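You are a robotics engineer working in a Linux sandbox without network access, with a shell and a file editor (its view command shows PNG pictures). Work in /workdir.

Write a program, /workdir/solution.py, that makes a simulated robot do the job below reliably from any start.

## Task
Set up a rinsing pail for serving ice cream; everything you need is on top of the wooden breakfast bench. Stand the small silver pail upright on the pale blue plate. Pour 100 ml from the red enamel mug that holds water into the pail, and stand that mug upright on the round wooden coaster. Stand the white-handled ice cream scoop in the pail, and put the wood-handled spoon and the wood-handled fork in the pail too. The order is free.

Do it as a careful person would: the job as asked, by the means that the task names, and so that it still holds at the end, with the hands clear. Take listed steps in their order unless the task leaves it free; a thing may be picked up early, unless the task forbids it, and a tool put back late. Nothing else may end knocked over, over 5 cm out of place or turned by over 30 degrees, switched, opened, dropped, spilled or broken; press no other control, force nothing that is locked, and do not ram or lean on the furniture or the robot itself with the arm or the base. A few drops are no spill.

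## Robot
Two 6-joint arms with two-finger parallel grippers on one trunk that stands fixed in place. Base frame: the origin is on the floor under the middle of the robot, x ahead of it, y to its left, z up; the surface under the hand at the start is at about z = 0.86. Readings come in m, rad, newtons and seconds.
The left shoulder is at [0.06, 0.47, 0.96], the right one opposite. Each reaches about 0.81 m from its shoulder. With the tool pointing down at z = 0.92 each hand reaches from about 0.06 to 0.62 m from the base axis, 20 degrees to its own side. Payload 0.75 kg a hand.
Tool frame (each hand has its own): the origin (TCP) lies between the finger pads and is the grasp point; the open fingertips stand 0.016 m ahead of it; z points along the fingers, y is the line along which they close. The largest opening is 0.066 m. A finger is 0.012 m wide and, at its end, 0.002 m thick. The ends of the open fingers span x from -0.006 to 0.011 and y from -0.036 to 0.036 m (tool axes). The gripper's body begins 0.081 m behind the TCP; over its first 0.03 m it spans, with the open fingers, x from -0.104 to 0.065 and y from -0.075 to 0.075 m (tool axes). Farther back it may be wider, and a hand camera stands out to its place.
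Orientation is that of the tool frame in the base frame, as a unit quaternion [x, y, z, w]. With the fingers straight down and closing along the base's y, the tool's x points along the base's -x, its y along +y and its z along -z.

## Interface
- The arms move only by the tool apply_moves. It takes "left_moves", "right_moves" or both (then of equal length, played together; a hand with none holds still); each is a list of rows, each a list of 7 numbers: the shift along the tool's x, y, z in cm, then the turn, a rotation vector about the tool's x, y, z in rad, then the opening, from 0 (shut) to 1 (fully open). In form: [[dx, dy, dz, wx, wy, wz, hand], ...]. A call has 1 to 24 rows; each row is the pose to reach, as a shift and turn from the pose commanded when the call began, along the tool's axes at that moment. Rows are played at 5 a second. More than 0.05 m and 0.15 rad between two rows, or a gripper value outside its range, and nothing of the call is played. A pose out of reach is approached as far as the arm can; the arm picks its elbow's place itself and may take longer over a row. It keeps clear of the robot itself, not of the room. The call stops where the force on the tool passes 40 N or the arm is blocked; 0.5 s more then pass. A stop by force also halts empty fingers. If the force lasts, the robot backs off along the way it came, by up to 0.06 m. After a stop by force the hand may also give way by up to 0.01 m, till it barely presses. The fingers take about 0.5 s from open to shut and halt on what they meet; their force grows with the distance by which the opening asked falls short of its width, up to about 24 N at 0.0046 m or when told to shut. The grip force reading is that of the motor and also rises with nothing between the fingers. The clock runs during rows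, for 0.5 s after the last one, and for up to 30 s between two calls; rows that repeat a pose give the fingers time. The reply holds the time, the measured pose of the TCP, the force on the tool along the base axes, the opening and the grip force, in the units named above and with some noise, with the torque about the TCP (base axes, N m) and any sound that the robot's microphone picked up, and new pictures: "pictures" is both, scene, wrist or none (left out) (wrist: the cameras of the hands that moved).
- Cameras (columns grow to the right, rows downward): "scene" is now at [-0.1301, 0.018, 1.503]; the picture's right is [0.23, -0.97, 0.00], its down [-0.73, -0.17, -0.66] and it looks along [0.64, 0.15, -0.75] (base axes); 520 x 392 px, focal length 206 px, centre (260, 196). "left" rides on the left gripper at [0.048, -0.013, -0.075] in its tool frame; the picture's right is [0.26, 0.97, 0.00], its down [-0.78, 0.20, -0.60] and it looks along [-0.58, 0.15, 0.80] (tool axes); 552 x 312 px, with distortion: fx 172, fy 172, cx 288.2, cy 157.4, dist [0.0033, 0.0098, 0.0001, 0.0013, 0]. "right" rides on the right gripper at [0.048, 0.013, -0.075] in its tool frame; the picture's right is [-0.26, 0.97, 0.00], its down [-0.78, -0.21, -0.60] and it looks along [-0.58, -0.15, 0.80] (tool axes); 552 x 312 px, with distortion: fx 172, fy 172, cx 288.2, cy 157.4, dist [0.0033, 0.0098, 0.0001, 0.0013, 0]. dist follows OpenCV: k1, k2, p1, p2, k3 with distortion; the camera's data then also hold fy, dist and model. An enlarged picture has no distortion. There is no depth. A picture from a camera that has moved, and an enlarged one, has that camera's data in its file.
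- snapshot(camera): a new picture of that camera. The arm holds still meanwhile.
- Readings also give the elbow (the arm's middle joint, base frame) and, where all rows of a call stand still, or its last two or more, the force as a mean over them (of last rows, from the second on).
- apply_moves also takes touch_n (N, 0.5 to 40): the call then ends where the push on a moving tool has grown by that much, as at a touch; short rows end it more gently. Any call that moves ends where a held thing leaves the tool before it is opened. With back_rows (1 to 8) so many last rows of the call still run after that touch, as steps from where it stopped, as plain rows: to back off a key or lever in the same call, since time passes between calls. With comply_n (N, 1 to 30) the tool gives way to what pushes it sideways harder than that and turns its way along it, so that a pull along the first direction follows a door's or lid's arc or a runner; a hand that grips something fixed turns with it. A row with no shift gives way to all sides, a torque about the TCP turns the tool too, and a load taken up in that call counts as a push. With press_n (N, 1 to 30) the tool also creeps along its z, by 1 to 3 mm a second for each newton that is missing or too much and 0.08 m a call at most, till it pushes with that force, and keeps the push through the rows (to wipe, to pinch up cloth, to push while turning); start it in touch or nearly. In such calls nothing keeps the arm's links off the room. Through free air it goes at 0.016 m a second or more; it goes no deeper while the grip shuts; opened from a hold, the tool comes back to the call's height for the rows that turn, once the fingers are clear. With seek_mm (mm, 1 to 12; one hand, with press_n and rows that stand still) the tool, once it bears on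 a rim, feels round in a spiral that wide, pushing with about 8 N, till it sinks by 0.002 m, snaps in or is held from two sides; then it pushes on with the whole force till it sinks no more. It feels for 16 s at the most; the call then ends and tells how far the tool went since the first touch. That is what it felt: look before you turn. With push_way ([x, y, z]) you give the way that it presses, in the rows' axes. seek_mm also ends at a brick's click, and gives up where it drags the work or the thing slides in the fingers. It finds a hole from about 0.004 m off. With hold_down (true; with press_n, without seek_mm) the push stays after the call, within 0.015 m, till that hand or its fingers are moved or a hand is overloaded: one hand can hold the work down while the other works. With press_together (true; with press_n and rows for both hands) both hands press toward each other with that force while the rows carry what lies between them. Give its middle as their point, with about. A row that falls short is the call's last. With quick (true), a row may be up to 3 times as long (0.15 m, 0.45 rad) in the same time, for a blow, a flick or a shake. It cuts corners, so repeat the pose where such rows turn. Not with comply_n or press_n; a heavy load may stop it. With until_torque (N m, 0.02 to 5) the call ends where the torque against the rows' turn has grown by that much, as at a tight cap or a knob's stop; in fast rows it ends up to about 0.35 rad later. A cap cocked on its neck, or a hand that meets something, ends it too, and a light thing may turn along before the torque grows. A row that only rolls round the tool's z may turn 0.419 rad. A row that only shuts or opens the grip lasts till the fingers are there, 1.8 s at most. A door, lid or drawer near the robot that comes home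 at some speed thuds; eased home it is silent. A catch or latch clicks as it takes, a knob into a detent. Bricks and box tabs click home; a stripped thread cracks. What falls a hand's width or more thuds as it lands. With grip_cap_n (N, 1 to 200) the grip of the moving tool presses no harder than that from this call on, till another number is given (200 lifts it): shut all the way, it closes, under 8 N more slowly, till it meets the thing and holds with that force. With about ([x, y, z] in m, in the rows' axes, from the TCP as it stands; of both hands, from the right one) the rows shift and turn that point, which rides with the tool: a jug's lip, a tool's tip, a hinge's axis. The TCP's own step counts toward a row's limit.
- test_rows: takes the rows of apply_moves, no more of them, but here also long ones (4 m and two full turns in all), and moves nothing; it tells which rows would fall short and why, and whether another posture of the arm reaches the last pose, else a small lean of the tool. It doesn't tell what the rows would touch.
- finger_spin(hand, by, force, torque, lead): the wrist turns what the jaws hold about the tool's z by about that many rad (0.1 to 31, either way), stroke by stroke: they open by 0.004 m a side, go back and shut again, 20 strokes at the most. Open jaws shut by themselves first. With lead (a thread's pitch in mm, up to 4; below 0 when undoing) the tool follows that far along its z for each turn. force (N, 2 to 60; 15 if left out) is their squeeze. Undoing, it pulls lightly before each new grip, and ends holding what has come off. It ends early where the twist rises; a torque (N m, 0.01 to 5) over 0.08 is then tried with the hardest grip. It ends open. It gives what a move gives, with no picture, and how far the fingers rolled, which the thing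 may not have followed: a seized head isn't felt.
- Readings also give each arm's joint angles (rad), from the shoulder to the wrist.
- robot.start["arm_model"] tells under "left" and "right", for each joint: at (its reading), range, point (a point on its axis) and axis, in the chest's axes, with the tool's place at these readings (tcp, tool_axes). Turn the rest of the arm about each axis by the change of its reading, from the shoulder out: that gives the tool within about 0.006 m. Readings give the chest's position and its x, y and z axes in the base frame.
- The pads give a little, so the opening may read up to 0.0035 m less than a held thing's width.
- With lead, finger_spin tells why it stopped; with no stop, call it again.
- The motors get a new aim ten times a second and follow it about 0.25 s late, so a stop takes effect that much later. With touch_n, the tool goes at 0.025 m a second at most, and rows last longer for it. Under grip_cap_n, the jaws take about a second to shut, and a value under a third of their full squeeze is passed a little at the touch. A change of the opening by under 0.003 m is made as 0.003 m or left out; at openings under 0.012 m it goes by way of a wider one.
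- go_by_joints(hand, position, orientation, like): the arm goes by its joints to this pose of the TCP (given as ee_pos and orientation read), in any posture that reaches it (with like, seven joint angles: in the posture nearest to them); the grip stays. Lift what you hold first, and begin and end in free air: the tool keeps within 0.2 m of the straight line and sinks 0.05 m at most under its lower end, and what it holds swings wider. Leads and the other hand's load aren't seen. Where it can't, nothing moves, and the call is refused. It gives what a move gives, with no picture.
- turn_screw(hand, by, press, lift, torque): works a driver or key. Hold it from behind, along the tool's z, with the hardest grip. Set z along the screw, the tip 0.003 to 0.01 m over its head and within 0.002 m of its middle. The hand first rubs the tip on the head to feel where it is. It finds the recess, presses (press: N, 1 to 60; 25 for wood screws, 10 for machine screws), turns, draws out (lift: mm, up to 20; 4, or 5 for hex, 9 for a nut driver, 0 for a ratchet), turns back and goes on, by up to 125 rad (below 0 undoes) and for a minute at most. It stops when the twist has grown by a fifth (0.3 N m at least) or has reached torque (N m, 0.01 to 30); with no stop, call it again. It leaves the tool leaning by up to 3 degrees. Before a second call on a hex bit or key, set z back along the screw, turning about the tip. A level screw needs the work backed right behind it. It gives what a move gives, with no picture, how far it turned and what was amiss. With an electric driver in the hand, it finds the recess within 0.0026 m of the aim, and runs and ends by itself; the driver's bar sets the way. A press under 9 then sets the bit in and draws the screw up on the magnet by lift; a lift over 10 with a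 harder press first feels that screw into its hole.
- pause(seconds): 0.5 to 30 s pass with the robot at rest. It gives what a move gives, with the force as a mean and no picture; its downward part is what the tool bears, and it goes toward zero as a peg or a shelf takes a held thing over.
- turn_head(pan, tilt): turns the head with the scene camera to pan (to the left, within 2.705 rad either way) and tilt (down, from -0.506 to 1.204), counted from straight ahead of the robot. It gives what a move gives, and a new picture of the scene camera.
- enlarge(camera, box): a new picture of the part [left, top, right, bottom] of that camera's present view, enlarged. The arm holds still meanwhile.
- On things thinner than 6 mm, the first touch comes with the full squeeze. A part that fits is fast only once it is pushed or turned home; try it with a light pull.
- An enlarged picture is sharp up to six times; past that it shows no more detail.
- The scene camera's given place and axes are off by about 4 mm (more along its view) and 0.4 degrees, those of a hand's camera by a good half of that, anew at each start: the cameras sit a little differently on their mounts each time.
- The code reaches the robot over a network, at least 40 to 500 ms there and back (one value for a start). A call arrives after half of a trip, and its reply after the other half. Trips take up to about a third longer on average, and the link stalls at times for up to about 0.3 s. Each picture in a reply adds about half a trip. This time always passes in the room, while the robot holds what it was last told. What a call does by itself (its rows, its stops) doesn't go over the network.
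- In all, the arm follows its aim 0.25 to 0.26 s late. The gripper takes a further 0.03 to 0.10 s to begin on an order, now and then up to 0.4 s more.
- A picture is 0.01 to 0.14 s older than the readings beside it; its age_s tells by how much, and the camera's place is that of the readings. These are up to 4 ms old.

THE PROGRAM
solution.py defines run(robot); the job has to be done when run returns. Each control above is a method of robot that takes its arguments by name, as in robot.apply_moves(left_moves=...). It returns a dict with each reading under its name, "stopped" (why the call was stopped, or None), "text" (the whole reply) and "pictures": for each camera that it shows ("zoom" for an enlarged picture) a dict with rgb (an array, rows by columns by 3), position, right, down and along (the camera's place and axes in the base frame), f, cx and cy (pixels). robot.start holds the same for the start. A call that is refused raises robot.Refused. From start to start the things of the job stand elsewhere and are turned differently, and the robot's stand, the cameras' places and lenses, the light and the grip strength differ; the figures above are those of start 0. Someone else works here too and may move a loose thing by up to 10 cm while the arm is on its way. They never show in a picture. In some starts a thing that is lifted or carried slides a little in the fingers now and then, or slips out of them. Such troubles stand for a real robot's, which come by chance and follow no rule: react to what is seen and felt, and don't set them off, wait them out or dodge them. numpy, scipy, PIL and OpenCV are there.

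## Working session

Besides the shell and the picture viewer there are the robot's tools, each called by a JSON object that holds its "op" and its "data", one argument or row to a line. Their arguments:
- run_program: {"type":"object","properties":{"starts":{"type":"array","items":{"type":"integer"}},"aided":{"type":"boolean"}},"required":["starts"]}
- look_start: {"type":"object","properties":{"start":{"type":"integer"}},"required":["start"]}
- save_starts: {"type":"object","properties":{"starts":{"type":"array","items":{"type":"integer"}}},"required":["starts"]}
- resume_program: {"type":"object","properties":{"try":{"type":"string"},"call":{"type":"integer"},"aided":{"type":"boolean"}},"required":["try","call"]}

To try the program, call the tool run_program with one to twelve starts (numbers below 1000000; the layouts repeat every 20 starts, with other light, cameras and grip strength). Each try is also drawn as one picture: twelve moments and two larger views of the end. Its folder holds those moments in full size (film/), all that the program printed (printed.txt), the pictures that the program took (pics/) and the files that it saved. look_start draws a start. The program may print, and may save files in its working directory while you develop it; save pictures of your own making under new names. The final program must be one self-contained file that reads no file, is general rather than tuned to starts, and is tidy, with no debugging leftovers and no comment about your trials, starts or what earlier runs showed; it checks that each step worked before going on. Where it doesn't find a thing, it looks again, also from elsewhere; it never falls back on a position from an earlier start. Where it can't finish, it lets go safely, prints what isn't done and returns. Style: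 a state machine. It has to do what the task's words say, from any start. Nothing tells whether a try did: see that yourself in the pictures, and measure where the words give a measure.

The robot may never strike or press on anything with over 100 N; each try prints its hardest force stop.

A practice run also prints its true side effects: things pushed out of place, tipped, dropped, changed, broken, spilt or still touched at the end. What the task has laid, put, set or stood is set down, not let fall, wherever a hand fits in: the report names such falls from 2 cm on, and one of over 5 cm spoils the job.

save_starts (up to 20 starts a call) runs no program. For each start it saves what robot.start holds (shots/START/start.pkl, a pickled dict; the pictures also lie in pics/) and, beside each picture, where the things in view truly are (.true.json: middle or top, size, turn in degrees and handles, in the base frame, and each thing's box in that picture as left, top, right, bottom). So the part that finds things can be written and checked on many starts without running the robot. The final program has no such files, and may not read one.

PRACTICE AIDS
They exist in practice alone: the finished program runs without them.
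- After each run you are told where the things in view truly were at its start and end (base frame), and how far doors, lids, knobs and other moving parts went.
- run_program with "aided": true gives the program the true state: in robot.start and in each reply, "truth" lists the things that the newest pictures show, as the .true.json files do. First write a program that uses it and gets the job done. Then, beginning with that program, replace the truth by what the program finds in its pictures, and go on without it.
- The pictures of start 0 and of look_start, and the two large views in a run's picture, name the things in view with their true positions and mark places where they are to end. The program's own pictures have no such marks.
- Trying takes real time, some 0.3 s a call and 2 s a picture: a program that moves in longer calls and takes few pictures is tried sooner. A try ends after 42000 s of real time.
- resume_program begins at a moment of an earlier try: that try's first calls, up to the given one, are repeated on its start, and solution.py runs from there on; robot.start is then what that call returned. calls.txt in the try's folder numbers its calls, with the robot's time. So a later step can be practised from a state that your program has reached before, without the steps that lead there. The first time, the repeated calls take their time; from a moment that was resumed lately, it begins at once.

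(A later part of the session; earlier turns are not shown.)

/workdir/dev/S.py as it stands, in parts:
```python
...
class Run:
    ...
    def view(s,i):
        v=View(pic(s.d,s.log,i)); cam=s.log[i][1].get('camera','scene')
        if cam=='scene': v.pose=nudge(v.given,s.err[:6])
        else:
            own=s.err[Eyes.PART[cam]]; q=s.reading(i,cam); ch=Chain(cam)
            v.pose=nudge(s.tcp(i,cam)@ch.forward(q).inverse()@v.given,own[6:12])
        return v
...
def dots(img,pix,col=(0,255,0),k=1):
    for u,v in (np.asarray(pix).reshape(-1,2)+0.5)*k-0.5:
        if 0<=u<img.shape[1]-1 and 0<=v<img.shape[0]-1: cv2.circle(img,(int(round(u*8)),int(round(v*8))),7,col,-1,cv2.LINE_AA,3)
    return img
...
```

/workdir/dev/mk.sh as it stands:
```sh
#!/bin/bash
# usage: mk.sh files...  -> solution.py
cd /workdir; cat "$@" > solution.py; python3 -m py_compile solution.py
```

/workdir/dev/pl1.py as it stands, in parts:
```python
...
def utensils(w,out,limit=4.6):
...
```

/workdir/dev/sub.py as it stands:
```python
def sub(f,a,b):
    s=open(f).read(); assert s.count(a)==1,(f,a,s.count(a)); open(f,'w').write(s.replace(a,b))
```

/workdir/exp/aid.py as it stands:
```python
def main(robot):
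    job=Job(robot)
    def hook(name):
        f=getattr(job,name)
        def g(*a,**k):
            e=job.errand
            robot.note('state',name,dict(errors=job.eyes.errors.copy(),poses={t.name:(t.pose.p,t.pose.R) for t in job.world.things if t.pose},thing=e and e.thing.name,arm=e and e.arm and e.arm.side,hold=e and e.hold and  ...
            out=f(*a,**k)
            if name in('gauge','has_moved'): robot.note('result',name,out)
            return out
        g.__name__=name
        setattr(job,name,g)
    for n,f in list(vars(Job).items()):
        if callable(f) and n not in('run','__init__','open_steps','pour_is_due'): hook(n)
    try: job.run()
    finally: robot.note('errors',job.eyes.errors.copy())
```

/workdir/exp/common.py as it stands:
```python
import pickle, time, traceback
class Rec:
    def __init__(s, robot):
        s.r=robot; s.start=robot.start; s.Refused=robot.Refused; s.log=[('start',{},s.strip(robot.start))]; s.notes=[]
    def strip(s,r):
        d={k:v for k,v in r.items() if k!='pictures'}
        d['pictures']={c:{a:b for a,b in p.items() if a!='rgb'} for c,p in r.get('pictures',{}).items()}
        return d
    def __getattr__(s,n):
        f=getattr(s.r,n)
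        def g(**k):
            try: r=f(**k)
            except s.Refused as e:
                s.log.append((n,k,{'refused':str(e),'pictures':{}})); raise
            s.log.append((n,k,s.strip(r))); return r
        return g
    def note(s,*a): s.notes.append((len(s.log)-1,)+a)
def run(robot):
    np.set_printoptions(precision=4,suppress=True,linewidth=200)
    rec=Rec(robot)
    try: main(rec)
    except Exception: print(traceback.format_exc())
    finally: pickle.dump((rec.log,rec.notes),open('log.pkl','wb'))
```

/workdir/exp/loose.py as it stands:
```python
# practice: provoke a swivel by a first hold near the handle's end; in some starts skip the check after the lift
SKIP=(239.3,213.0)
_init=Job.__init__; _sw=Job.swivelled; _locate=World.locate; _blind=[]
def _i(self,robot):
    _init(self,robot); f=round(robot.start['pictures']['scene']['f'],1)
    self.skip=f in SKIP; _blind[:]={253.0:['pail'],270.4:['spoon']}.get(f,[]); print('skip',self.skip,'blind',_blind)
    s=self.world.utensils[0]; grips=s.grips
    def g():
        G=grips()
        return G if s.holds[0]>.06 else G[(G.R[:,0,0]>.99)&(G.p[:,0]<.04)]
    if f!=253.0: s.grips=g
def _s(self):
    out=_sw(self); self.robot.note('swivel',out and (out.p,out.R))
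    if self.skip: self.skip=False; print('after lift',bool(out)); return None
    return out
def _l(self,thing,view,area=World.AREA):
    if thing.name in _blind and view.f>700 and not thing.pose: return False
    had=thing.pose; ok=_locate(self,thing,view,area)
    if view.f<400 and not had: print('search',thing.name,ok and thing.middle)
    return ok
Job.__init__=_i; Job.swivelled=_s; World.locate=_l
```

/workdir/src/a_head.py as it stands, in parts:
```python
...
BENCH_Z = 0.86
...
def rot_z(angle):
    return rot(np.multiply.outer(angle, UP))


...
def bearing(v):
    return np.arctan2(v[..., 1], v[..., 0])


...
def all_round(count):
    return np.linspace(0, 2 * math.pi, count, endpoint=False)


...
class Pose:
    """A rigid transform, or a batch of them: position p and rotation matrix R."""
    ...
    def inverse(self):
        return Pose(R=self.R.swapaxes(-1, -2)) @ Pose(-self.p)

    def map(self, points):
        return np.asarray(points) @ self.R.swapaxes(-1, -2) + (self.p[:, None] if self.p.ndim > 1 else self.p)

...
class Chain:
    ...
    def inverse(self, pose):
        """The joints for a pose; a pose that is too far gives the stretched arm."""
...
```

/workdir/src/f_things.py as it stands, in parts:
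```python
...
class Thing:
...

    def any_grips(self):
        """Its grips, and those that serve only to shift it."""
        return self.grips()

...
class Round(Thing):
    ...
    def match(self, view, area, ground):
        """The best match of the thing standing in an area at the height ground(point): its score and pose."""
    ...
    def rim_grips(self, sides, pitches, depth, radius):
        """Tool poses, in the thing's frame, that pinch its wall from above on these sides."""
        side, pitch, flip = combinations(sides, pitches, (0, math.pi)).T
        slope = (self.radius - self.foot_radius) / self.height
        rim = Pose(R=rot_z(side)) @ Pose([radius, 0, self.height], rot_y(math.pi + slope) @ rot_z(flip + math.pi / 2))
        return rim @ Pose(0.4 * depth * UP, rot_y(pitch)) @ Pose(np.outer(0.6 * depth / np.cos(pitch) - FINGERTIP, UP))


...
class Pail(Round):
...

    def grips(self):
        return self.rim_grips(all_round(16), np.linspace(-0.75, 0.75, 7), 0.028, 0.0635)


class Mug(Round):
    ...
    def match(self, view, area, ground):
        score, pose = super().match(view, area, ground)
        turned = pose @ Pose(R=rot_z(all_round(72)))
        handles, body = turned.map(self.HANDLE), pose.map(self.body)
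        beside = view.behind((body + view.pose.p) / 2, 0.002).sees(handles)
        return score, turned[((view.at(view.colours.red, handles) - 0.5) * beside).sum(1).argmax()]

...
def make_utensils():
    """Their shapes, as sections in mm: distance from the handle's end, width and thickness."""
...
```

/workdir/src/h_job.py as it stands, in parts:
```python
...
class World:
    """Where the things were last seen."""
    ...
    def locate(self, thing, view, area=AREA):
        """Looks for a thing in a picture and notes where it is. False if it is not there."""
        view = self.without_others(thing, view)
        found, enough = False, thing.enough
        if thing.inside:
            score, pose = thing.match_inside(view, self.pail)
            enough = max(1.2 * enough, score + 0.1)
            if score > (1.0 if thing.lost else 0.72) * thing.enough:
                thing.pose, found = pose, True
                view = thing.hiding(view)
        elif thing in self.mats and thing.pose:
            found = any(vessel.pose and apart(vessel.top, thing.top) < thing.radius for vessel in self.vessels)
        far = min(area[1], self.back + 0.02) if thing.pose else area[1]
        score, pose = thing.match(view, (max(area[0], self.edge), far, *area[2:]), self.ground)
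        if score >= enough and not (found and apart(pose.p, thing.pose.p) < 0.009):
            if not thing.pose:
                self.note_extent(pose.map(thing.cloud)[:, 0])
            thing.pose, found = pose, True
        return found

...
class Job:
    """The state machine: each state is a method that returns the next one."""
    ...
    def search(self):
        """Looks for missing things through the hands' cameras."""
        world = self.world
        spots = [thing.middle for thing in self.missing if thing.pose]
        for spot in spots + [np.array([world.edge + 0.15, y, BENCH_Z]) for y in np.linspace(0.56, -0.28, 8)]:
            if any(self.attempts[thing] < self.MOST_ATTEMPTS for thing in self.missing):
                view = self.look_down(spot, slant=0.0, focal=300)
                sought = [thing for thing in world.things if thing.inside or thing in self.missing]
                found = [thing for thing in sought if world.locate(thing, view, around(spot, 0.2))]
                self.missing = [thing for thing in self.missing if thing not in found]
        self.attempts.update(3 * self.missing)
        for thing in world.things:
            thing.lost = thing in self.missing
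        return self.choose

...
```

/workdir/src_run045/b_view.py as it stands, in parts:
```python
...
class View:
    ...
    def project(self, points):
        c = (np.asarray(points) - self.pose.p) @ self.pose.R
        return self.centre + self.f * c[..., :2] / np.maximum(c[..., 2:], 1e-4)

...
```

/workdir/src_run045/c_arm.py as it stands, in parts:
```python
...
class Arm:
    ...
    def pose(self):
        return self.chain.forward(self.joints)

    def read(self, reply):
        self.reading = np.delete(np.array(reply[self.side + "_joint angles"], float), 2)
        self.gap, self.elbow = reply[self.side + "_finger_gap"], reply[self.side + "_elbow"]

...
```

```bash
cd /workdir && cat src/g_plan.py
```

```text
# ---------------------------------------------------------------- planning

class Space:
    """What is in the way of a hand and its load."""

    def __init__(self, things, back):
        self.tree = cKDTree(np.concatenate([thing.points for thing in things] + [np.zeros((1, 3))]))
        self.back = back

    def clearance(self, points):
        """How near points come to a thing of the job, up to 4 cm."""
        return np.minimum(self.tree.query(points, distance_upper_bound=0.04)[0], 0.04).min(-1)

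    def intrusion(self, points):
        """How deep points reach among the other things, which stand behind those of the job."""
        return np.clip(np.minimum(points[..., 0] - self.back, BENCH_Z + 0.11 - points[..., 2]), 0, None).max(-1)

    def cost(self, points, least=0.003):
        clearance = self.clearance(points)
        return np.where(clearance < least, np.inf, 0.008 / (clearance + 1e-6)) + 30 * self.intrusion(points)


def strain(arm, *poses):
    """The cost of taking poses in turn: high near the arm's limits, endless beyond them or too near the bench."""
    joints = np.array([arm.chain.inverse(pose) for pose in poses])
    room = np.min([arm.chain.room(q) for q in joints], 0)
    smooth = (np.abs(np.diff(joints, axis=0)) < 0.9).all((0, -1))
    lowest = np.min([pose.map(HAND_CORNERS)[..., 2] for pose in poses], (0, -1))
    cost = 0.15 / np.clip(room, 0.06, 0.5) + 25 * np.maximum(Chain.EASY_ELBOW - joints[..., 2].min(0), 0) ** 2
    return np.where((room > 0.06) & smooth & (lowest > BENCH_Z + 0.03), cost, np.inf)


def turning(arm, start, end, limit):
    most = np.abs(arm.chain.inverse(end) - arm.chain.inverse(start)).max(-1)
    return np.where(most < limit, 0.15 * most, np.inf)


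def feasible(poses, costs):
    """The poses whose cost is not endless, but at least one, and their costs."""
    keep = np.argsort(costs)[:max(1, np.isfinite(costs).sum())]
    return poses[keep], costs[keep]


def cheapest(rough, extra):
    """The least of rough[i] + extra(i) and its index; extra is never negative, and asked for only where needed."""
    best = np.inf, 0
    for i in np.argsort(rough)[:200]:
        if rough[i] >= best[0]:
            break
        best = min(best, (rough[i] + extra(i), i), key=first)
    return best


def best_arch(arm, end, world, load, hold):
    """The arch for a swing that clears what stands about, and keeps a load low over the bench's free strip."""
    space, cloud, halfway = world.space(load), hand_cloud(arm.gap), (arm.joints + end) / 2
    ahead = (arm.chain.inverse(arm.chain.forward(halfway).shifted([0.02, 0, 0])) - halfway) * (1, 1, 1, 0, 0, 0)
    bends = range(-4, 9) if load and apart(arm.pose.p, arm.chain.forward(end).p) > 0.09 else [0]
    arches = combinations(range(10), bends) @ [(0, -0.07, 0, 0, 0, 0), ahead]
    ways = np.array([arched(arm.joints, end, arch, np.linspace(0, 1, 60)) for arch in arches])
    tools, elbows = [arm.chain.forward(way) for way in ways], ways[..., 2]
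    costs = 0.001 * np.abs(arches).sum(1) + ((elbows - np.clip(elbows, Chain.EASY_ELBOW - 0.1, 2.7)) ** 2).max(1)
    if load:
        cloud = np.r_[cloud, hold.map(load.cloud)]
        x, _, z = np.array([(tool @ hold @ Pose(load.cloud.mean(0))).p for tool in tools]).T
        costs += ((x - world.lane) ** 2 + 0.03 * z).mean(0)

    def shortfall(i):
        points = tools[i].map(cloud)
        free = np.minimum(space.clearance(points), points[..., 2].min(1) - BENCH_Z)
        free -= space.intrusion(points + (0.03, 0, -0.06))
        near_ends = [free[k] - 0.004 + 0.3 * np.linalg.norm(points - points[k], axis=2).mean(1) for k in (0, -1)]
        return 5 * max(0, (np.minimum(0.03, np.minimum(*near_ends)) - free).max())

    return arches[cheapest(costs, shortfall)[1]]


class Errand:
    """Standing a vessel on its goal: which arm does it, how it holds the thing, and where it lets go."""

    HOVER, RISE, SLANT = 0.065, 0.03, 0.0

    def __init__(self, thing, goal, world, arms):
        self.thing, self.goal, self.world, self.arms = thing, goal, world, arms
        self.arm, self.hold, self.cost = None, None, np.inf
        self.held, self.dangling, self.setbacks = False, False, 0
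        self.hand, self.grips = hand_cloud(thing.opening), thing.grips()
        self.limit = 2.7 if thing.hollow else np.inf

    @property
    def grasp(self):
        return self.thing.pose @ self.hold.inverse()

    def hover(self, tool):
        return tool.backed(self.HOVER) if self.thing.hollow else tool.shifted(self.HOVER * UP)

    def entry(self, places):
        """From where, counted from a place, the thing is lowered to it."""
        return self.RISE * UP - self.SLANT * LEVEL * places.R[..., 0]

    def candidates(self):
        """Poses in which the thing may be left, and their own costs."""
        return Pose(self.goal.top, rot_z(all_round(24))), np.zeros(24)

    def obstacles(self):
        return self.world.space(self.thing, self.goal)

    def places(self):
        """The candidates that nothing blocks, and their costs."""
        poses, costs = self.candidates()
        sweep = [poses.shifted(share * self.entry(poses)).map(self.thing.cloud[::3])
                 for share in np.arange(0, 1, 0.015 / self.RISE)]
        return feasible(poses, costs + 2 * self.obstacles().cost(np.concatenate(sweep, 1)))

    def taking(self, arm, grasps, space, enough=np.inf):
        """The costs of taking the thing with these tool poses; those that are above enough may fall short."""
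        costs = strain(arm, self.hover(grasps), grasps, grasps.shifted(0.04 * UP))
        costs += 2 * (1 + grasps.R[:, 2, 2]) ** 2 + 15 * grasps.R[:, 2, 1] ** 2
        likely = costs < enough
        hands = [pose[likely].map(self.hand) for pose in (grasps, self.hover(grasps))]
        costs[likely] += space.cost(np.concatenate(hands, 1))
        return costs

    def leaving(self, arm, hold, start, places, space):
        """The least cost of letting go of the thing at one of the places, and the tool's pose for it."""
        poses, costs = places
        tools = poses @ hold.inverse()
        costs = costs + strain(arm, tools.shifted(self.entry(poses)), tools, tools.backed(0.05))
        costs += turning(arm, start, tools, self.limit) if start else 0
        cost, i = cheapest(costs, lambda j: space.cost(tools[j].map(self.hand), 0.006))
        return cost, tools[i]

    def release(self):
        """The tool's pose for letting go of the thing as it is held now; after setbacks, another than the best."""
        poses, costs = self.places()
        places = poses, costs + self.setbacks * np.random.random(len(costs))
        cost, tool = self.leaving(self.arm, self.hold, self.arm.pose, places, self.world.space(self.thing))
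        if cost == np.inf:
            raise Setback("there is no way to set the %s down" % self.thing.name)
        return tool

    def plan(self, whim):
        """Chooses arm and hold, the more at random the greater whim is."""
        space, places = self.world.space(self.thing), self.places()
        grasps, holds = self.thing.pose @ self.grips, self.grips.inverse()
        costs = np.concatenate([self.taking(arm, grasps, space) for arm in self.arms])
        choices = [(arm, holds[i], grasps[i]) for arm in self.arms for i in range(len(holds.p))]
        self.cost, k = cheapest(costs + whim * np.random.random(len(costs)),
                                lambda j: self.leaving(*choices[j], places, space)[0])
        self.arm, self.hold, _ = choices[k]
        return self


class Insertion(Errand):
    """Leaning a utensil in the pail nearly as it will rest. Skewed alike, all three reach the floor past each other."""

    RISE, SLANT = 0.125, 0.06
    SEATS = {"scoop": (1.0, 0.9), "fork": (5.2, 0.9)}  # side and skew that leave room for those that follow

    def candidates(self):
        thing, pail = self.thing, self.goal
        side, skew, up, roll, air = combinations(all_round(24), np.linspace(-0.9, 0.9, 5), (0, 0.01, 0.02),
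                                                 all_round(8), [0.4] if self.dangling else thing.airs).T
        poses = thing.leaning(pail, side, skew, 0.046 - 0.45 * thing.wide.max() + 0.1 * up, 0.008 + up, air, roll)
        best_side, best_skew = self.SEATS.get(thing.name, (side, skew))
        off_seat = np.hypot(apart(heading(side), heading(best_side)), skew - best_skew)
        return poses, ramp(off_seat, 0.1, 0.8) + 40 * up + 5 * air + 0.2 * np.sin(roll) ** 2

    def obstacles(self):
        return self.world.space(self.thing, self.goal, self.world.plate)


class Relay(Errand):
    """Setting a thing down elsewhere on the bench, so that its own errand becomes easier."""

    def __init__(self, errand):
        super().__init__(errand.thing, errand.goal, errand.world, errand.arms)
        thing, world = self.thing, self.world
        x, y, yaw = combinations(np.linspace(world.front, world.back - 0.05, 7), np.arange(-0.32, 0.5, 0.04),
                                 all_round(12)).T
        poses = Pose(np.c_[x, y, 0 * x + BENCH_Z], rot_z(yaw))
        poses = poses[world.ground(poses.p) == BENCH_Z]
        if not thing.hollow:
            poses = poses @ Pose([-thing.holds[0], 0, thing.height / 2])
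        points, space = poses.map(thing.cloud[::3]), self.obstacles()
        within = np.all((points[..., 0] > world.front - 0.02) & (points[..., 0] < world.back - 0.025), 1)
        poses, _ = feasible(poses, np.where(within & (space.clearance(points) > 0.015), 0, np.inf))
        costs, places, grips = np.full(len(poses.p), np.inf), errand.places(), errand.grips
        for arm, i in itertools.product(self.arms, range(len(grips.p))):
            leaving = errand.leaving(arm, grips[i].inverse(), None, places, space)[0]
            if leaving < costs.min() + 1:
                costs = np.minimum(costs, leaving + errand.taking(arm, poses @ grips[i], space, costs - leaving))
        self.stations, self.grips = feasible(poses, costs), thing.any_grips()

    def candidates(self):
        return self.stations

    def obstacles(self):
        return self.world.space(self.thing)


class Pour:
    """Tilting the held mug over the pail, about the lip that lies opposite the fingers."""

    TILTS = np.linspace(0, 1.58, 12)
    SHORT, HEIGHT, RUN_UP, LIFT = 0.014, 0.038, 0.09, 0.03

    def __init__(self, errand, pail):
        self.errand, self.mug, self.pail = errand, errand.thing, pail
        arm, sides = errand.arm, all_round(24)
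        tools = [self.tool(np.full(len(sides), tilt), sides) for tilt in self.TILTS]
        costs = strain(arm, *tools) + turning(arm, arm.pose, tools[0], errand.limit)
        if not np.isfinite(costs.min()):
            raise Setback("there is no way to tilt the mug over the pail")
        self.side = sides[costs.argmin()]

    def tool(self, tilt, side):
        """The tool's pose; the mug starts off nearer to the shoulder, and is over the pail before the water runs."""
        hand, top = self.errand.hold.inverse(), self.pail.top
        homeward = unit((self.errand.arm.chain.shoulder - top) * LEVEL)
        run_up = np.multiply.outer(self.RUN_UP * ramp(tilt, 0.6, 0), homeward)
        height = np.multiply.outer(self.HEIGHT + self.LIFT * ramp(tilt, 0.68, 0.3), UP)
        middle = Pose(top - self.SHORT * heading(side) + run_up + height, rot_z(side) @ rot_y(tilt))
        return middle @ Pose(-UP * self.mug.height / 2, rot_z(math.pi - bearing(hand.p))) @ hand

    def run(self, brim, last):
        """Tilts until the water is at the brim, then briskly on so that it does not dribble, and back."""
        arm = self.errand.arm
        for start, end, turn in ((0, brim, 0.3), (brim, last, 0.35), (last, 0, 0.4)):
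            arm.follow(lambda t: arm.solve(self.tool(start + t * (end - start), self.side)), turn=turn)
            if end == last:
                arm.wait(2)
```

```bash
cd /workdir && cat dev/sub.py && python3 - <<'E'
exec(open('dev/sub.py').read())
sub('src/f_things.py','''    def any_grips(self):
        """Its grips, and those that serve only to shift it."""
''','''    def enough_in(self, view):
        return self.enough

    def any_grips(self):
        """Its grips, and those that serve only to shift it."""
''')
sub('src/f_things.py','''    def grips(self):
        return self.rim_grips(all_round(16),''','''    def enough_in(self, view):
        """From close above, no outline tells it from other round things."""
        return 0.8 if view.pose.p[2] < BENCH_Z + 0.45 else self.enough

    def grips(self):
        return self.rim_grips(all_round(16),''')
sub('src/h_job.py','''found, enough = False, thing.enough
''','''found, enough = False, thing.enough_in(view)
''')
sub('src/h_job.py','''        spots = [thing.middle for thing in self.missing if thing.pose]
        for spot in spots + [np.array([world.edge + 0.15, y, BENCH_Z]) for y in np.linspace(0.56, -0.28, 8)]:
''','''        row = [np.array([world.edge + 0.15, y, BENCH_Z]) for y in np.linspace(0.56, -0.28, 11)]
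        for spot in [thing.middle for thing in self.missing if thing.pose] + row:
''')
E
sed -i 's/^SKIP=.*/SKIP=(196.9,270.4)/' exp/loose.py
dev/mk.sh src/*.py exp/loose.py exp/common.py exp/aid.py && echo ok
```

```text
def sub(f,a,b):
    s=open(f).read(); assert s.count(a)==1,(f,a,s.count(a)); open(f,'w').write(s.replace(a,b))
ok
```

{"op": "run_program", "data": {
  "starts": [2028,2024,1104],
  "aided": true
}}

```text
start 2028: the program ran to its end; ended at 690 s after 375 calls; force stops 0; side effects: none; picture: runs/049_start2028/film.png
truly, at the start (base frame, m): ice pail middle [0.48, 0.02, 0.91], turned 90.0 degrees; dessert plate middle [0.44, 0.2, 0.866], turned 90.0 degrees; enamel camping mug middle [0.48, 0.398, 0.897], turned 90.0 degrees; birch coaster middle [0.396, 0.575, 0.864], turned 107.0 degrees; ice cream scoop middle [0.36, 0.41, 0.873], turned 90.0 degrees; wood-handled spoon middle [0.343, -0.149, 0.864], turned 122.0 degrees; wood-handled fork middle [0.386, -0.045, 0.864], turned 90.0 degrees; halved orange middle [0.608, 0.255, 0.892], turned 170.0 degrees; enamel water jug middle [0.623, -0.38, 0.945], turned -150.0 degrees; halved orange middle [0.608, 0.345, 0.892], turned -150.0 degrees; batter jug middle [0.633, -0.618, 0.92], turned -110.0 degrees; walnut middle [0.588, 0.482, 0.881], turned 130.0 degrees
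truly, at the end (base frame, m): ice pail middle [0.44, 0.199, 0.923], turned 122.0 degrees; dessert plate middle [0.44, 0.2, 0.866], turned 90.0 degrees; enamel camping mug middle [0.394, 0.594, 0.906], turned 85.0 degrees; birch coaster middle [0.396, 0.575, 0.864], turned 107.0 degrees; ice cream scoop middle [0.466, 0.218, 0.951], turned -104.0 degrees; wood-handled spoon middle [0.431, 0.18, 0.941], turned 35.0 degrees; wood-handled fork middle [0.452, 0.18, 0.944], turned 45.0 degrees
truly, parts that move: breakfast bench third top drawer slides from 0 (shut) to 710 (open) mm: 0 at the start, 0 to 0 on the way, 0 at the end; breakfast bench second top drawer slides from 0 (shut) to 710 (open) mm: 0 at the start, 0 to 0 on the way, 0 at the end
skip False blind ['pail']
search pail False
search pail False
search pail False
search pail False
search pail False
search pail False
search pail [0.4778 0.0176 0.91  ]
The rinsing pail is set up, with about 96 ml of water.

start 2024: the program ran to its end; ended at 912 s after 494 calls; force stops 0; side effects: none; picture: runs/049_start2024/film.png
truly, at the start (base frame, m): ice pail middle [0.38, 0.02, 0.91], turned 90.0 degrees; dessert plate middle [0.34, 0.2, 0.866], turned 90.0 degrees; enamel camping mug middle [0.368, 0.408, 0.897], turned -64.0 degrees; birch coaster middle [0.361, 0.622, 0.864], turned 75.0 degrees; ice cream scoop middle [0.255, 0.466, 0.873], turned -86.0 degrees; wood-handled spoon middle [0.218, 0.002, 0.864], turned 2.0 degrees; wood-handled fork middle [0.271, -0.147, 0.864], turned -82.0 degrees; enamel water jug middle [0.523, -0.38, 0.945], turned -150.0 degrees; walnut middle [0.488, 0.482, 0.881], turned 130.0 degrees; batter jug middle [0.533, -0.618, 0.92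], turned -110.0 degrees; halved orange middle [0.508, 0.345, 0.892], turned -150.0 degrees; walnut middle [0.518, 0.466, 0.881], turned -20.0 degrees; walnut middle [0.516, 0.501, 0.881], turned 80.0 degrees; halved orange middle [0.508, 0.255, 0.892], turned 170.0 degrees; walnut middle [0.549, 0.483, 0.881], turned -170.0 degrees; nut dish middle [0.535, 0.51, 0.872], turned 90.0 degrees
truly, at the end (base frame, m): ice pail middle [0.34, 0.2, 0.923], turned 120.0 degrees; dessert plate middle [0.34, 0.2, 0.866], turned 90.0 degrees; enamel camping mug middle [0.365, 0.607, 0.906], turned -75.0 degrees; birch coaster middle [0.361, 0.622, 0.864], turned 74.0 degrees; ice cream scoop middle [0.361, 0.213, 0.946], turned -122.0 degrees; wood-handled spoon middle [0.218, 0.002, 0.864], turned 2.0 degrees; wood-handled fork middle [0.335, 0.174, 0.943], turned -169.0 degrees
truly, parts that move: coffee brewer switch turns from 0 (shut) to 50 (open) degrees: -0 at the start, -0 to -0 on the way, -0 at the end; breakfast bench third top drawer slides from 0 (shut) to 710 (open) mm: 0 at the start, 0 to 0 on the way, 0 at the end; waffle iron lid turns from 0 (shut) to 100 (open) degrees: -0 at the start, -0 to -0 on the way, -0 at the end; waffle iron switch turns from 0 (shut) to 50 (open) degrees: -0 at the start, -0 to -0 on the way, -0 at the end
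skip True blind ['spoon']
search spoon False
search spoon False
search spoon False
search spoon False
search spoon False
search spoon False
search spoon False
search spoon False
search spoon False
search spoon False
search spoon False
after lift False
search spoon False
search spoon False
search spoon False
search spoon False
search spoon False
search spoon False
search spoon False
search spoon False
search spoon False
search spoon False
search spoon False
search spoon False
search spoon False
search spoon False
search spoon False
search spoon False
search spoon False
search spoon False
search spoon False
search spoon False
search spoon False
search spoon False
Setback in carry: stopped in row 6 (right hand): the held thing left the tool; the commanded pose is now the measured one
Not done: the spoon is not in the pail; the spoon cannot be seen.

start 1104: the program ran to its end; ended at 482 s after 246 calls; force stops 0; side effects: none; picture: runs/049_start1104/film.png
truly, at the start (base frame, m): ice pail middle [0.38, 0.02, 0.91], turned 90.0 degrees; dessert plate middle [0.34, 0.2, 0.866], turned 90.0 degrees; enamel camping mug middle [0.368, 0.408, 0.897], turned -64.0 degrees; birch coaster middle [0.361, 0.622, 0.864], turned 75.0 degrees; ice cream scoop middle [0.255, 0.466, 0.873], turned -86.0 degrees; wood-handled spoon middle [0.218, 0.002, 0.864], turned 2.0 degrees; wood-handled fork middle [0.271, -0.147, 0.864], turned -82.0 degrees; enamel water jug middle [0.523, -0.38, 0.945], turned -150.0 degrees; batter jug middle [0.533, -0.618, 0.92], turned -110.0 degrees; halved orange middle [0.508, 0.345, 0.892], turned -150.0 degrees; walnut middle [0.488, 0.482, 0.881], turned 130.0 degrees; walnut middle [0.518, 0.466, 0.881], turned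 -20.0 degrees; halved orange middle [0.508, 0.255, 0.892], turned 170.0 degrees; walnut middle [0.516, 0.501, 0.881], turned 80.0 degrees; walnut middle [0.549, 0.483, 0.881], turned -170.0 degrees; nut dish middle [0.535, 0.51, 0.872], turned 90.0 degrees
truly, at the end (base frame, m): ice pail middle [0.327, 0.2, 0.923], turned 65.0 degrees; dessert plate middle [0.34, 0.2, 0.866], turned 90.0 degrees; enamel camping mug middle [0.363, 0.607, 0.906], turned -74.0 degrees; birch coaster middle [0.361, 0.622, 0.864], turned 75.0 degrees; ice cream scoop middle [0.353, 0.213, 0.949], turned -118.0 degrees; wood-handled spoon middle [0.314, 0.191, 0.936], turned -174.0 degrees; wood-handled fork middle [0.33, 0.177, 0.942], turned -154.0 degrees
truly, parts that move: breakfast bench third top drawer slides from 0 (shut) to 710 (open) mm: 0 at the start, 0 to 0 on the way, 0 at the end; waffle iron lid turns from 0 (shut) to 100 (open) degrees: -0 at the start, -0 to -0 on the way, -0 at the end
skip True blind []
after lift False
The rinsing pail is set up, with about 99 ml of water.
```

```bash
cd /workdir && cat dev/S.py | head -60; ls runs/049_start2024/pics | head -100 | tr '\n' ' '
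```

```text
import sys; sys.path.insert(0,'/workdir/dev')
from L import *
import time
for _f in sorted(glob.glob('/workdir/src/*.py')): exec(compile(open(_f).read(),_f,'exec'))
NAMES={'pail':'ice pail','plate':'dessert plate','mug':'enamel camping mug','coaster':'birch coaster','scoop':'ice cream scoop','spoon':'wood-handled spoon','fork':'wood-handled fork'}
class Run:
    def __init__(s,d):
        s.d=d=rundir(d); s.log,s.notes=load(d); s.name=os.path.basename(d)
        e=[n[2] for n in s.notes if n[1]=='errors']; s.err=e[-1] if e else np.zeros(42)
        s.nt=4
        if len(s.err)==30: s.err=np.r_[s.err[:18],[0]*6,s.err[18:],[0]*6]; s.nt=5
        lay=int(d.split('start')[1].split('_')[0])%20
        T={o['name']:o for o in json.load(open('/workdir/shots/%d/pics/000_scene.true.json'%lay))['things']}
        s.T={k:T[v] for k,v in NAMES.items()}
    def idx(s,tag): return [n[0] for n in s.notes if n[1]==tag]
    def reading(s,i,side):
        while side+'_ee_pos' not in s.log[i][2]: i-=1
        return np.delete(np.array(s.log[i][2][side+'_joint angles']),2)
    def tcp(s,i,side):
        return Chain(side,s.err[Eyes.PART[side]][12:]).forward(s.reading(i,side)+s.err[Eyes.PART[side]][:6])
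    def view(s,i):
        v=View(pic(s.d,s.log,i)); cam=s.log[i][1].get('camera','scene')
        if cam=='scene': v.pose=nudge(v.given,s.err[:6])
        else:
            own=s.err[Eyes.PART[cam]]; q=s.reading(i,cam); ch=Chain(cam)
            v.pose=nudge(s.tcp(i,cam)@ch.forward(q).inverse()@v.given,own[6:12])
        return v
    def survey(s,k=0):
        if s.idx('mosaic'): return stitch([s.view(j) for j in s.idx('mosaic')])
        i=s.idx('survey')[k]; return stitch([s.view(j) for j in range(i-s.nt+1,i+1)])
    def truth(s,i):
        T={o['name']:o for o in s.log[i][2].get('truth',[])}; return {k:T[v] for k,v in NAMES.items() if v in T}
def runs(*pat): return [Run(d) for p in pat for d in sorted(glob.glob('/workdir/runs/%s*'%p))]
def circ(c,r,n=48):
    a=np.linspace(0,2*np.pi,n,endpoint=False); return np.asarray(c)+r*np.c_[np.cos(a),np.sin(a),0*a]
def dots(img,pix,col=(0,255,0),k=1):
    for u,v in (np.asarray(pix).reshape(-1,2)+0.5)*k-0.5:
        if 0<=u<img.shape[1]-1 and 0<=v<img.shape[0]-1: cv2.circle(img,(int(round(u*8)),int(round(v*8))),7,col,-1,cv2.LINE_AA,3)
    return img
class Replay:
    class Refused(Exception): pass
    class Over(BaseException): pass
    def __init__(s,r): s.run=r; s.i=0; s.start=s.reply(0)
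    def reply(s,i):
        d=dict(s.run.log[i][2])
        if 'refused' in d: raise s.Refused(d['refused'])
        d['pictures']={c:pic(s.run.d,s.run.log,i,c) for c in d['pictures']}; return d
    def note(s,*a): pass
    def __getattr__(s,n):
        def g(**k):
            s.i+=1
            if s.i>=len(s.run.log) or s.run.log[s.i][0]!=n: raise s.Over('call %d: %s'%(s.i,n))
            return s.reply(s.i)
        return g
def wrap(a): return (a+math.pi)%(2*math.pi)-math.pi
def _states(s,name=None): return [(n[0],n[2],n[3]) for n in s.notes if n[1]=='state' and name in(None,n[2])]
def _state_at(s,i): return [x for x in s.states() if x[0]<i][-1]
def _pics(s): return [i for i,e in enumerate(s.log) if e[2]['pictures'] and i>0]
Run.states=_states; Run.state_at=_state_at; Run.pics=_pics
def labelled(r,i):
000_left.json 000_left.png 000_right.json 000_right.png 000_scene.json 000_scene.png 003_scene.json 003_scene.png 004_zoom.json 004_zoom.png 005_zoom.json 005_zoom.png 006_zoom.json 006_zoom.png 007_zoom.json 007_zoom.png 012_left.json 012_left.png 016_left.json 016_left.png 020_left.json 020_left.png 026_left.json 026_left.png 030_left.json 030_left.png 036_right.json 036_right.png 040_right.json 040_right.png 044_right.json 044_right.png 050_right.json 050_right.png 054_right.json 054_right.png 056_zoom.json 056_zoom.png 057_zoom.json 057_zoom.png 058_zoom.json 058_zoom.png 059_zoom.json 059_zoom.png 060_zoom.json 060_zoom.png 062_zoom.json 062_zoom.png 063_zoom.json 063_zoom.png 064_zoom.json 064_zoom.png 068_left.json 068_left.png 069_zoom.json 069_zoom.png 075_left.json 075_left.png 076_zoom.json 076_zoom.png 082_left.json 082_left.png 083_zoom.json 083_zoom.png 090_left.json 090_left.png 091_zoom.json 091_zoom.png 098_left.json 098_left.png 099_zoom.json 099_zoom.png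 107_left.json 107_left.png 108_zoom.json 108_zoom.png 117_left.json 117_left.png 118_zoom.json 118_zoom.png 127_right.json 127_right.png 128_zoom.json 128_zoom.png 136_right.json 136_right.png 137_zoom.json 137_zoom.png 146_right.json 146_right.png 147_zoom.json 147_zoom.png 154_right.json 154_right.png 155_zoom.json 155_zoom.png 162_left.json 162_left.png 164_left.json 164_left.png 
```

```bash
cd /workdir && export OMP_NUM_THREADS=1 OPENBLAS_NUM_THREADS=1 && cat > dev/ev20.py <<'E'
exec(open('/workdir/dev/S.py').read())
r=Run('runs/049_start2024')
ims=[]
sp=make_utensils()[2]
true=Pose([0.218,0.002,0.864],rot_z(math.radians(2+90)))
for i in (99,108,118,128,137,147):
    v=r.view(i)
    im=v.rgb.copy()
    g=lambda p: np.full(p.shape[:-1],BENCH_Z)
    s,p=sp.match(v,(0.12,0.5,-0.2,0.2),g)
    print(i,v.pose.p,s,p.map([sp.length/2,0,0]),np.degrees(bearing(p.R[:,0])))
    dots(im,v.project(p.map(sp.spine[::3])))
    ims.append(im)
from PIL import Image
Image.fromarray(np.vstack([np.hstack(ims[:2]),np.hstack(ims[2:4]),np.hstack(ims[4:])])).save('/tmp/a.png')
E
python3 dev/ev20.py
```

```text
Traceback (most recent call last):
  File "/workdir/dev/ev20.py", line 7, in <module>
    v=r.view(i)
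  File "<string>", line 22, in view
  File "/workdir/dev/L.py", line 11, in pic
    ps=log[i][2]['pictures']; cam=cam or list(ps)[0]
                                         ~~~~~~~~^^^
IndexError: list index out of range
```

View /tmp/a.png

```text
The path /tmp/a.png does not exist. Please provide a valid path.
```

```bash
cd /workdir && export OMP_NUM_THREADS=1 OPENBLAS_NUM_THREADS=1 && sed -i 's/^for i in (99.*/Z=[i for i in r.pics() if r.log[i][0]=="enlarge" and r.log[i][1]["camera"]!="scene"]\nfor i in Z[4:10]:/' dev/ev20.py && python3 dev/ev20.py
```

```text
80 [0.2886 0.2241 1.1635] 0.20989614967680728 [0.4503 0.1943 0.864 ] -132.94239198145348
87 [0.2869 0.1374 1.1631] 0.2723719018708971 [0.4251 0.0164 0.864 ] -145.2785155436128
95 [0.2896 0.0541 1.1634] 0.2951475695792968 [0.2429 0.2132 0.864 ] -70.71475758649612
103 [ 0.2946 -0.0445  1.1626] 0.3932930954988121 [ 0.2602 -0.1483  0.864 ] 7.981807453976329
111 [ 0.2913 -0.1153  1.1593] 0.456635704231742 [ 0.2605 -0.1485  0.864 ] 7.988957286222672
119 [ 0.2906 -0.1947  1.1612] 0.3633271763865321 [ 0.2704 -0.1473  0.864 ] 6.868737315679574
```

View /tmp/a.png

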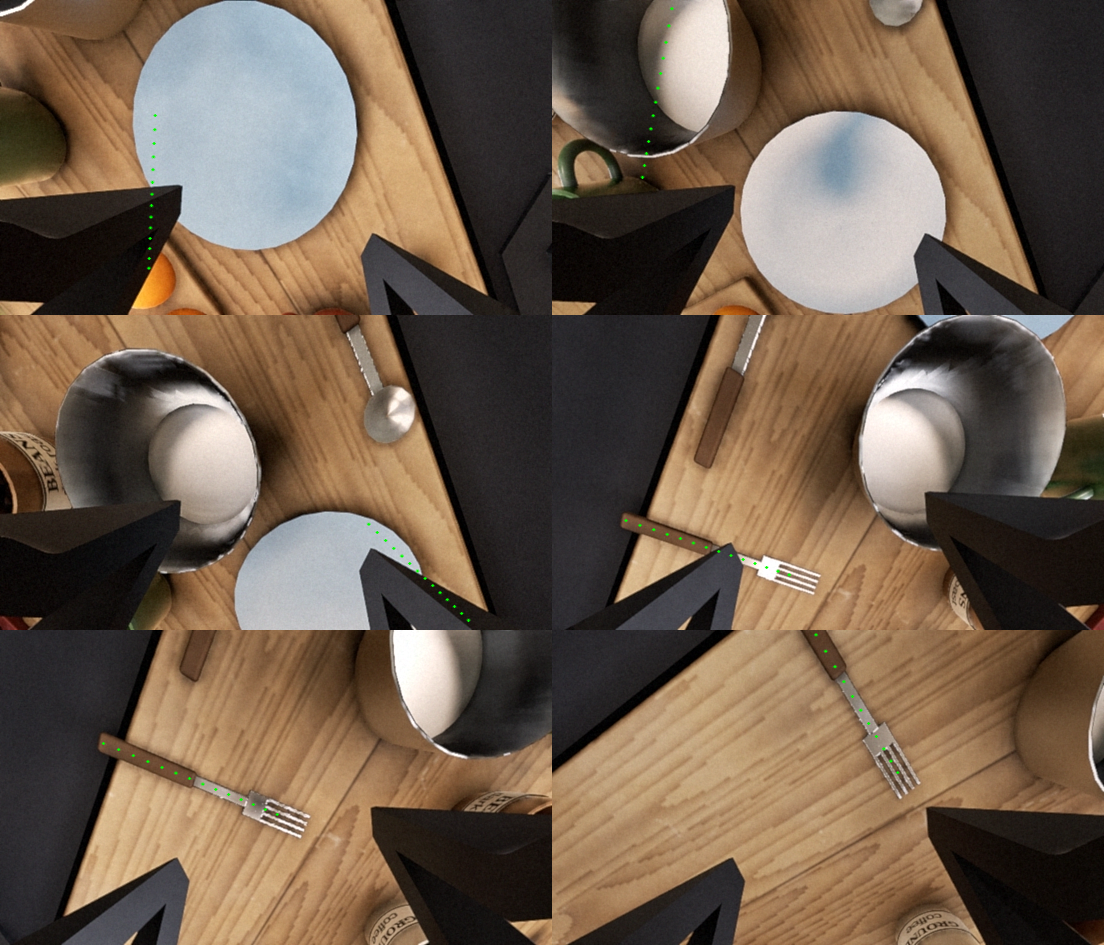

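```bash
cd /workdir && python3 - <<'E'
exec(open('dev/sub.py').read())
sub('src/h_job.py','np.linspace(0.56, -0.28, 11)','np.r_[0.55:0:-0.09, -0.01:-0.3:-0.09]')
E
for d in runs/047* runs/048* runs/049*; do echo $d; grep -v '^search' $d/printed.txt; done
cat > dev/ev21.py <<'E'
exec(open('/workdir/dev/S.py').read())
for d in ['runs/049_start2024','runs/049_start1104']+glob.glob('runs/047*')+glob.glob('runs/048*'):
    r=Run(d); print(d)
    for n in r.notes:
        if n[1]=='swivel': print('  ',n[0],'swivel',n[2] is not None)
        if n[1]=='state' and n[2] in('carry','put_back') and n[3]['thing']=='scoop':
            h=Pose(*n[3]['hold']).inverse(); print('  ',n[0],n[2],n[3]['kind'],n[3]['arm'],h.p.round(3),h.R[0].round(2))
E
OMP_NUM_THREADS=1 python3 dev/ev21.py
```

```text
runs/047_start2024
pitch 0.00 flip 0 hold 0.026 gap 0.0261 tilt 23
0 0 0.032 stopped in row 5 (left hand): the held thing left the tool; the commanded pose is now the measured one
0 0 0.038 stopped in row 5 (left hand): the held thing left the tool; the commanded pose is now the measured one
pitch 0.00 flip 0 hold 0.044 gap 0.0264 tilt 3
pitch 0.00 flip 0 hold 0.050 gap 0.0264 tilt 8
0 0 0.056 stopped in row 5 (left hand): the held thing left the tool; the commanded pose is now the measured one
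pitch 0.00 flip 0 hold 0.064 gap 0.0264 tilt 1
pitch 0.00 flip 3 hold 0.026 gap 0.0261 tilt 3
pitch 0.00 flip 3 hold 0.032 gap 0.0261 tilt 1
pitch 0.00 flip 3 hold 0.038 gap 0.0264 tilt 3
pitch 0.00 flip 3 hold 0.044 gap 0.0264 tilt 9
pitch 0.00 flip 3 hold 0.050 gap 0.0264 tilt 4
0 3.141592653589793 0.056 stopped in row 5 (left hand): the held thing left the tool; the commanded pose is now the measured one
pitch 0.00 flip 3 hold 0.064 gap 0.0264 tilt 1
0.25 0 0.032 stopped in row 4 (left hand): the held thing left the tool; the commanded pose is now the measured one
pitch 0.25 flip 0 hold 0.040 gap 0.0264 tilt 3
pitch 0.25 flip 0 hold 0.050 gap 0.0264 tilt 2
pitch 0.25 flip 3 hold 0.032 gap 0.0264 tilt 2
pitch 0.25 flip 3 hold 0.040 gap 0.0264 tilt 6
0.25 3.141592653589793 0.05 the left hand is losing its hold
runs/048_start1104
skip False blind []
The scoop swivels in the fingers and is taken anew.
The rinsing pail is set up, with about 102 ml of water.
runs/048_start1118
skip True blind []
after lift False
The rinsing pail is set up, with about 98 ml of water.
runs/048_start1125
skip True blind []
after lift False
The rinsing pail is set up, with about 101 ml of water.
runs/048_start2024
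skip False blind ['spoon']
The scoop swivels in the fingers and is taken anew.
Not done: the spoon is not in the pail; the spoon cannot be seen.
runs/048_start2028
skip False blind ['pail']
Setback in approach: the pail has been moved
The rinsing pail is set up, with about 98 ml of water.
runs/049_start1104
skip True blind []
after lift False
The rinsing pail is set up, with about 99 ml of water.
runs/049_start2024
skip True blind ['spoon']
after lift False
Setback in carry: stopped in row 6 (right hand): the held thing left the tool; the commanded pose is now the measured one
Not done: the spoon is not in the pail; the spoon cannot be seen.
runs/049_start2028
skip False blind ['pail']
The rinsing pail is set up, with about 96 ml of water.
runs/049_start2024
   142 swivel False
   260 swivel False
   395 swivel False
   395 carry Insertion left [ 0.035 -0.     0.008] [1. 0. 0.]
   398 swivel False
   434 swivel False
   473 swivel False
   478 swivel False
runs/049_start1104
   62 swivel False
   101 swivel False
   156 swivel False
   156 carry Insertion left [0.034 0.    0.008] [ 1. -0.  0.]
   159 swivel False
   193 swivel False
   198 swivel False
   231 swivel False
   235 swivel False
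runs/047_start2024
runs/048_start1118
   61 swivel False
   98 swivel False
   153 swivel False
   153 carry Insertion left [ 0.035 -0.     0.006] [ 1.  0. -0.]
   157 swivel False
   190 swivel False
   194 swivel False
   227 swivel False
   230 swivel False
runs/048_start2028
   97 swivel False
   134 swivel False
   187 swivel False
   187 carry Insertion left [ 0.035 -0.     0.006] [-1.  0.  0.]
   192 swivel False
   224 swivel False
   269 swivel False
   272 swivel False
   305 swivel False
   311 swivel False
runs/048_start1104
   60 swivel False
   96 swivel False
   151 swivel True
   151 put_back Insertion left [ 0.034 -0.     0.006] [ 1. -0. -0.]
   188 swivel False
   188 carry Insertion left [ 0.06  -0.     0.007] [-0.97  0.    0.24]
   191 swivel False
   223 swivel False
   227 swivel False
   260 swivel False
   263 swivel False
runs/048_start2024
   120 swivel False
   212 swivel False
   327 swivel True
   327 put_back Insertion left [ 0.035 -0.     0.007] [ 1.    0.01 -0.  ]
   369 swivel False
   369 carry Insertion left [ 0.061 -0.     0.008] [-0.97  0.    0.24]
   373 swivel False
   410 swivel False
   413 swivel False
runs/048_start1125
   61 swivel False
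   98 swivel False
   153 swivel False
   153 carry Insertion left [ 0.035 -0.     0.005] [ 1. -0. -0.]
   157 swivel False
   189 swivel False
   193 swivel False
   239 swivel False
   293 swivel False
   296 swivel False
```

```bash
cd /workdir && cat > exp/loose.py <<'E'
# practice: retake the scoop near the handle's end till it swivels, then carry it on without the check after the lift
_init=Job.__init__; _sw=Job.swivelled; _locate=World.locate; _blind=[]
def _i(self,robot):
    _init(self,robot); f=round(robot.start['pictures']['scene']['f'],1)
    self.skip=8; _blind[:]={270.4:['spoon']}.get(f,[]); print('blind',_blind)
    s=self.world.utensils[0]; grips=s.grips; s.holds=(0.028,0.05); job=self; firmer=s.hold_firmer
    def g():
        G=grips()
        return G if not job.skip else G[(G.R[:,0,0]>.99)&(G.p[:,0]<.04)]
    s.grips=g; s.hold_firmer=lambda: None if job.skip else firmer()
def _s(self):
    out=_sw(self); self.robot.note('swivel',out and (out.p,out.R))
    if self.skip and self.errand.thing.name=='scoop':
        print('after lift',bool(out)); self.attempts[self.errand.thing]=0
        if out: self.skip=0; return None
        self.skip-=1; return self.skip>0
    return out
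def _l(self,thing,view,area=World.AREA):
    if thing.name in _blind and view.f>700 and not thing.pose: return False
    had=thing.pose; ok=_locate(self,thing,view,area)
    if view.f<400 and not had and ok: print('search',thing.name,ok and thing.middle)
    return ok
Job.__init__=_i; Job.swivelled=_s; World.locate=_l
E
dev/mk.sh src/*.py exp/loose.py exp/common.py exp/aid.py && echo ok
```

```text
ok
```

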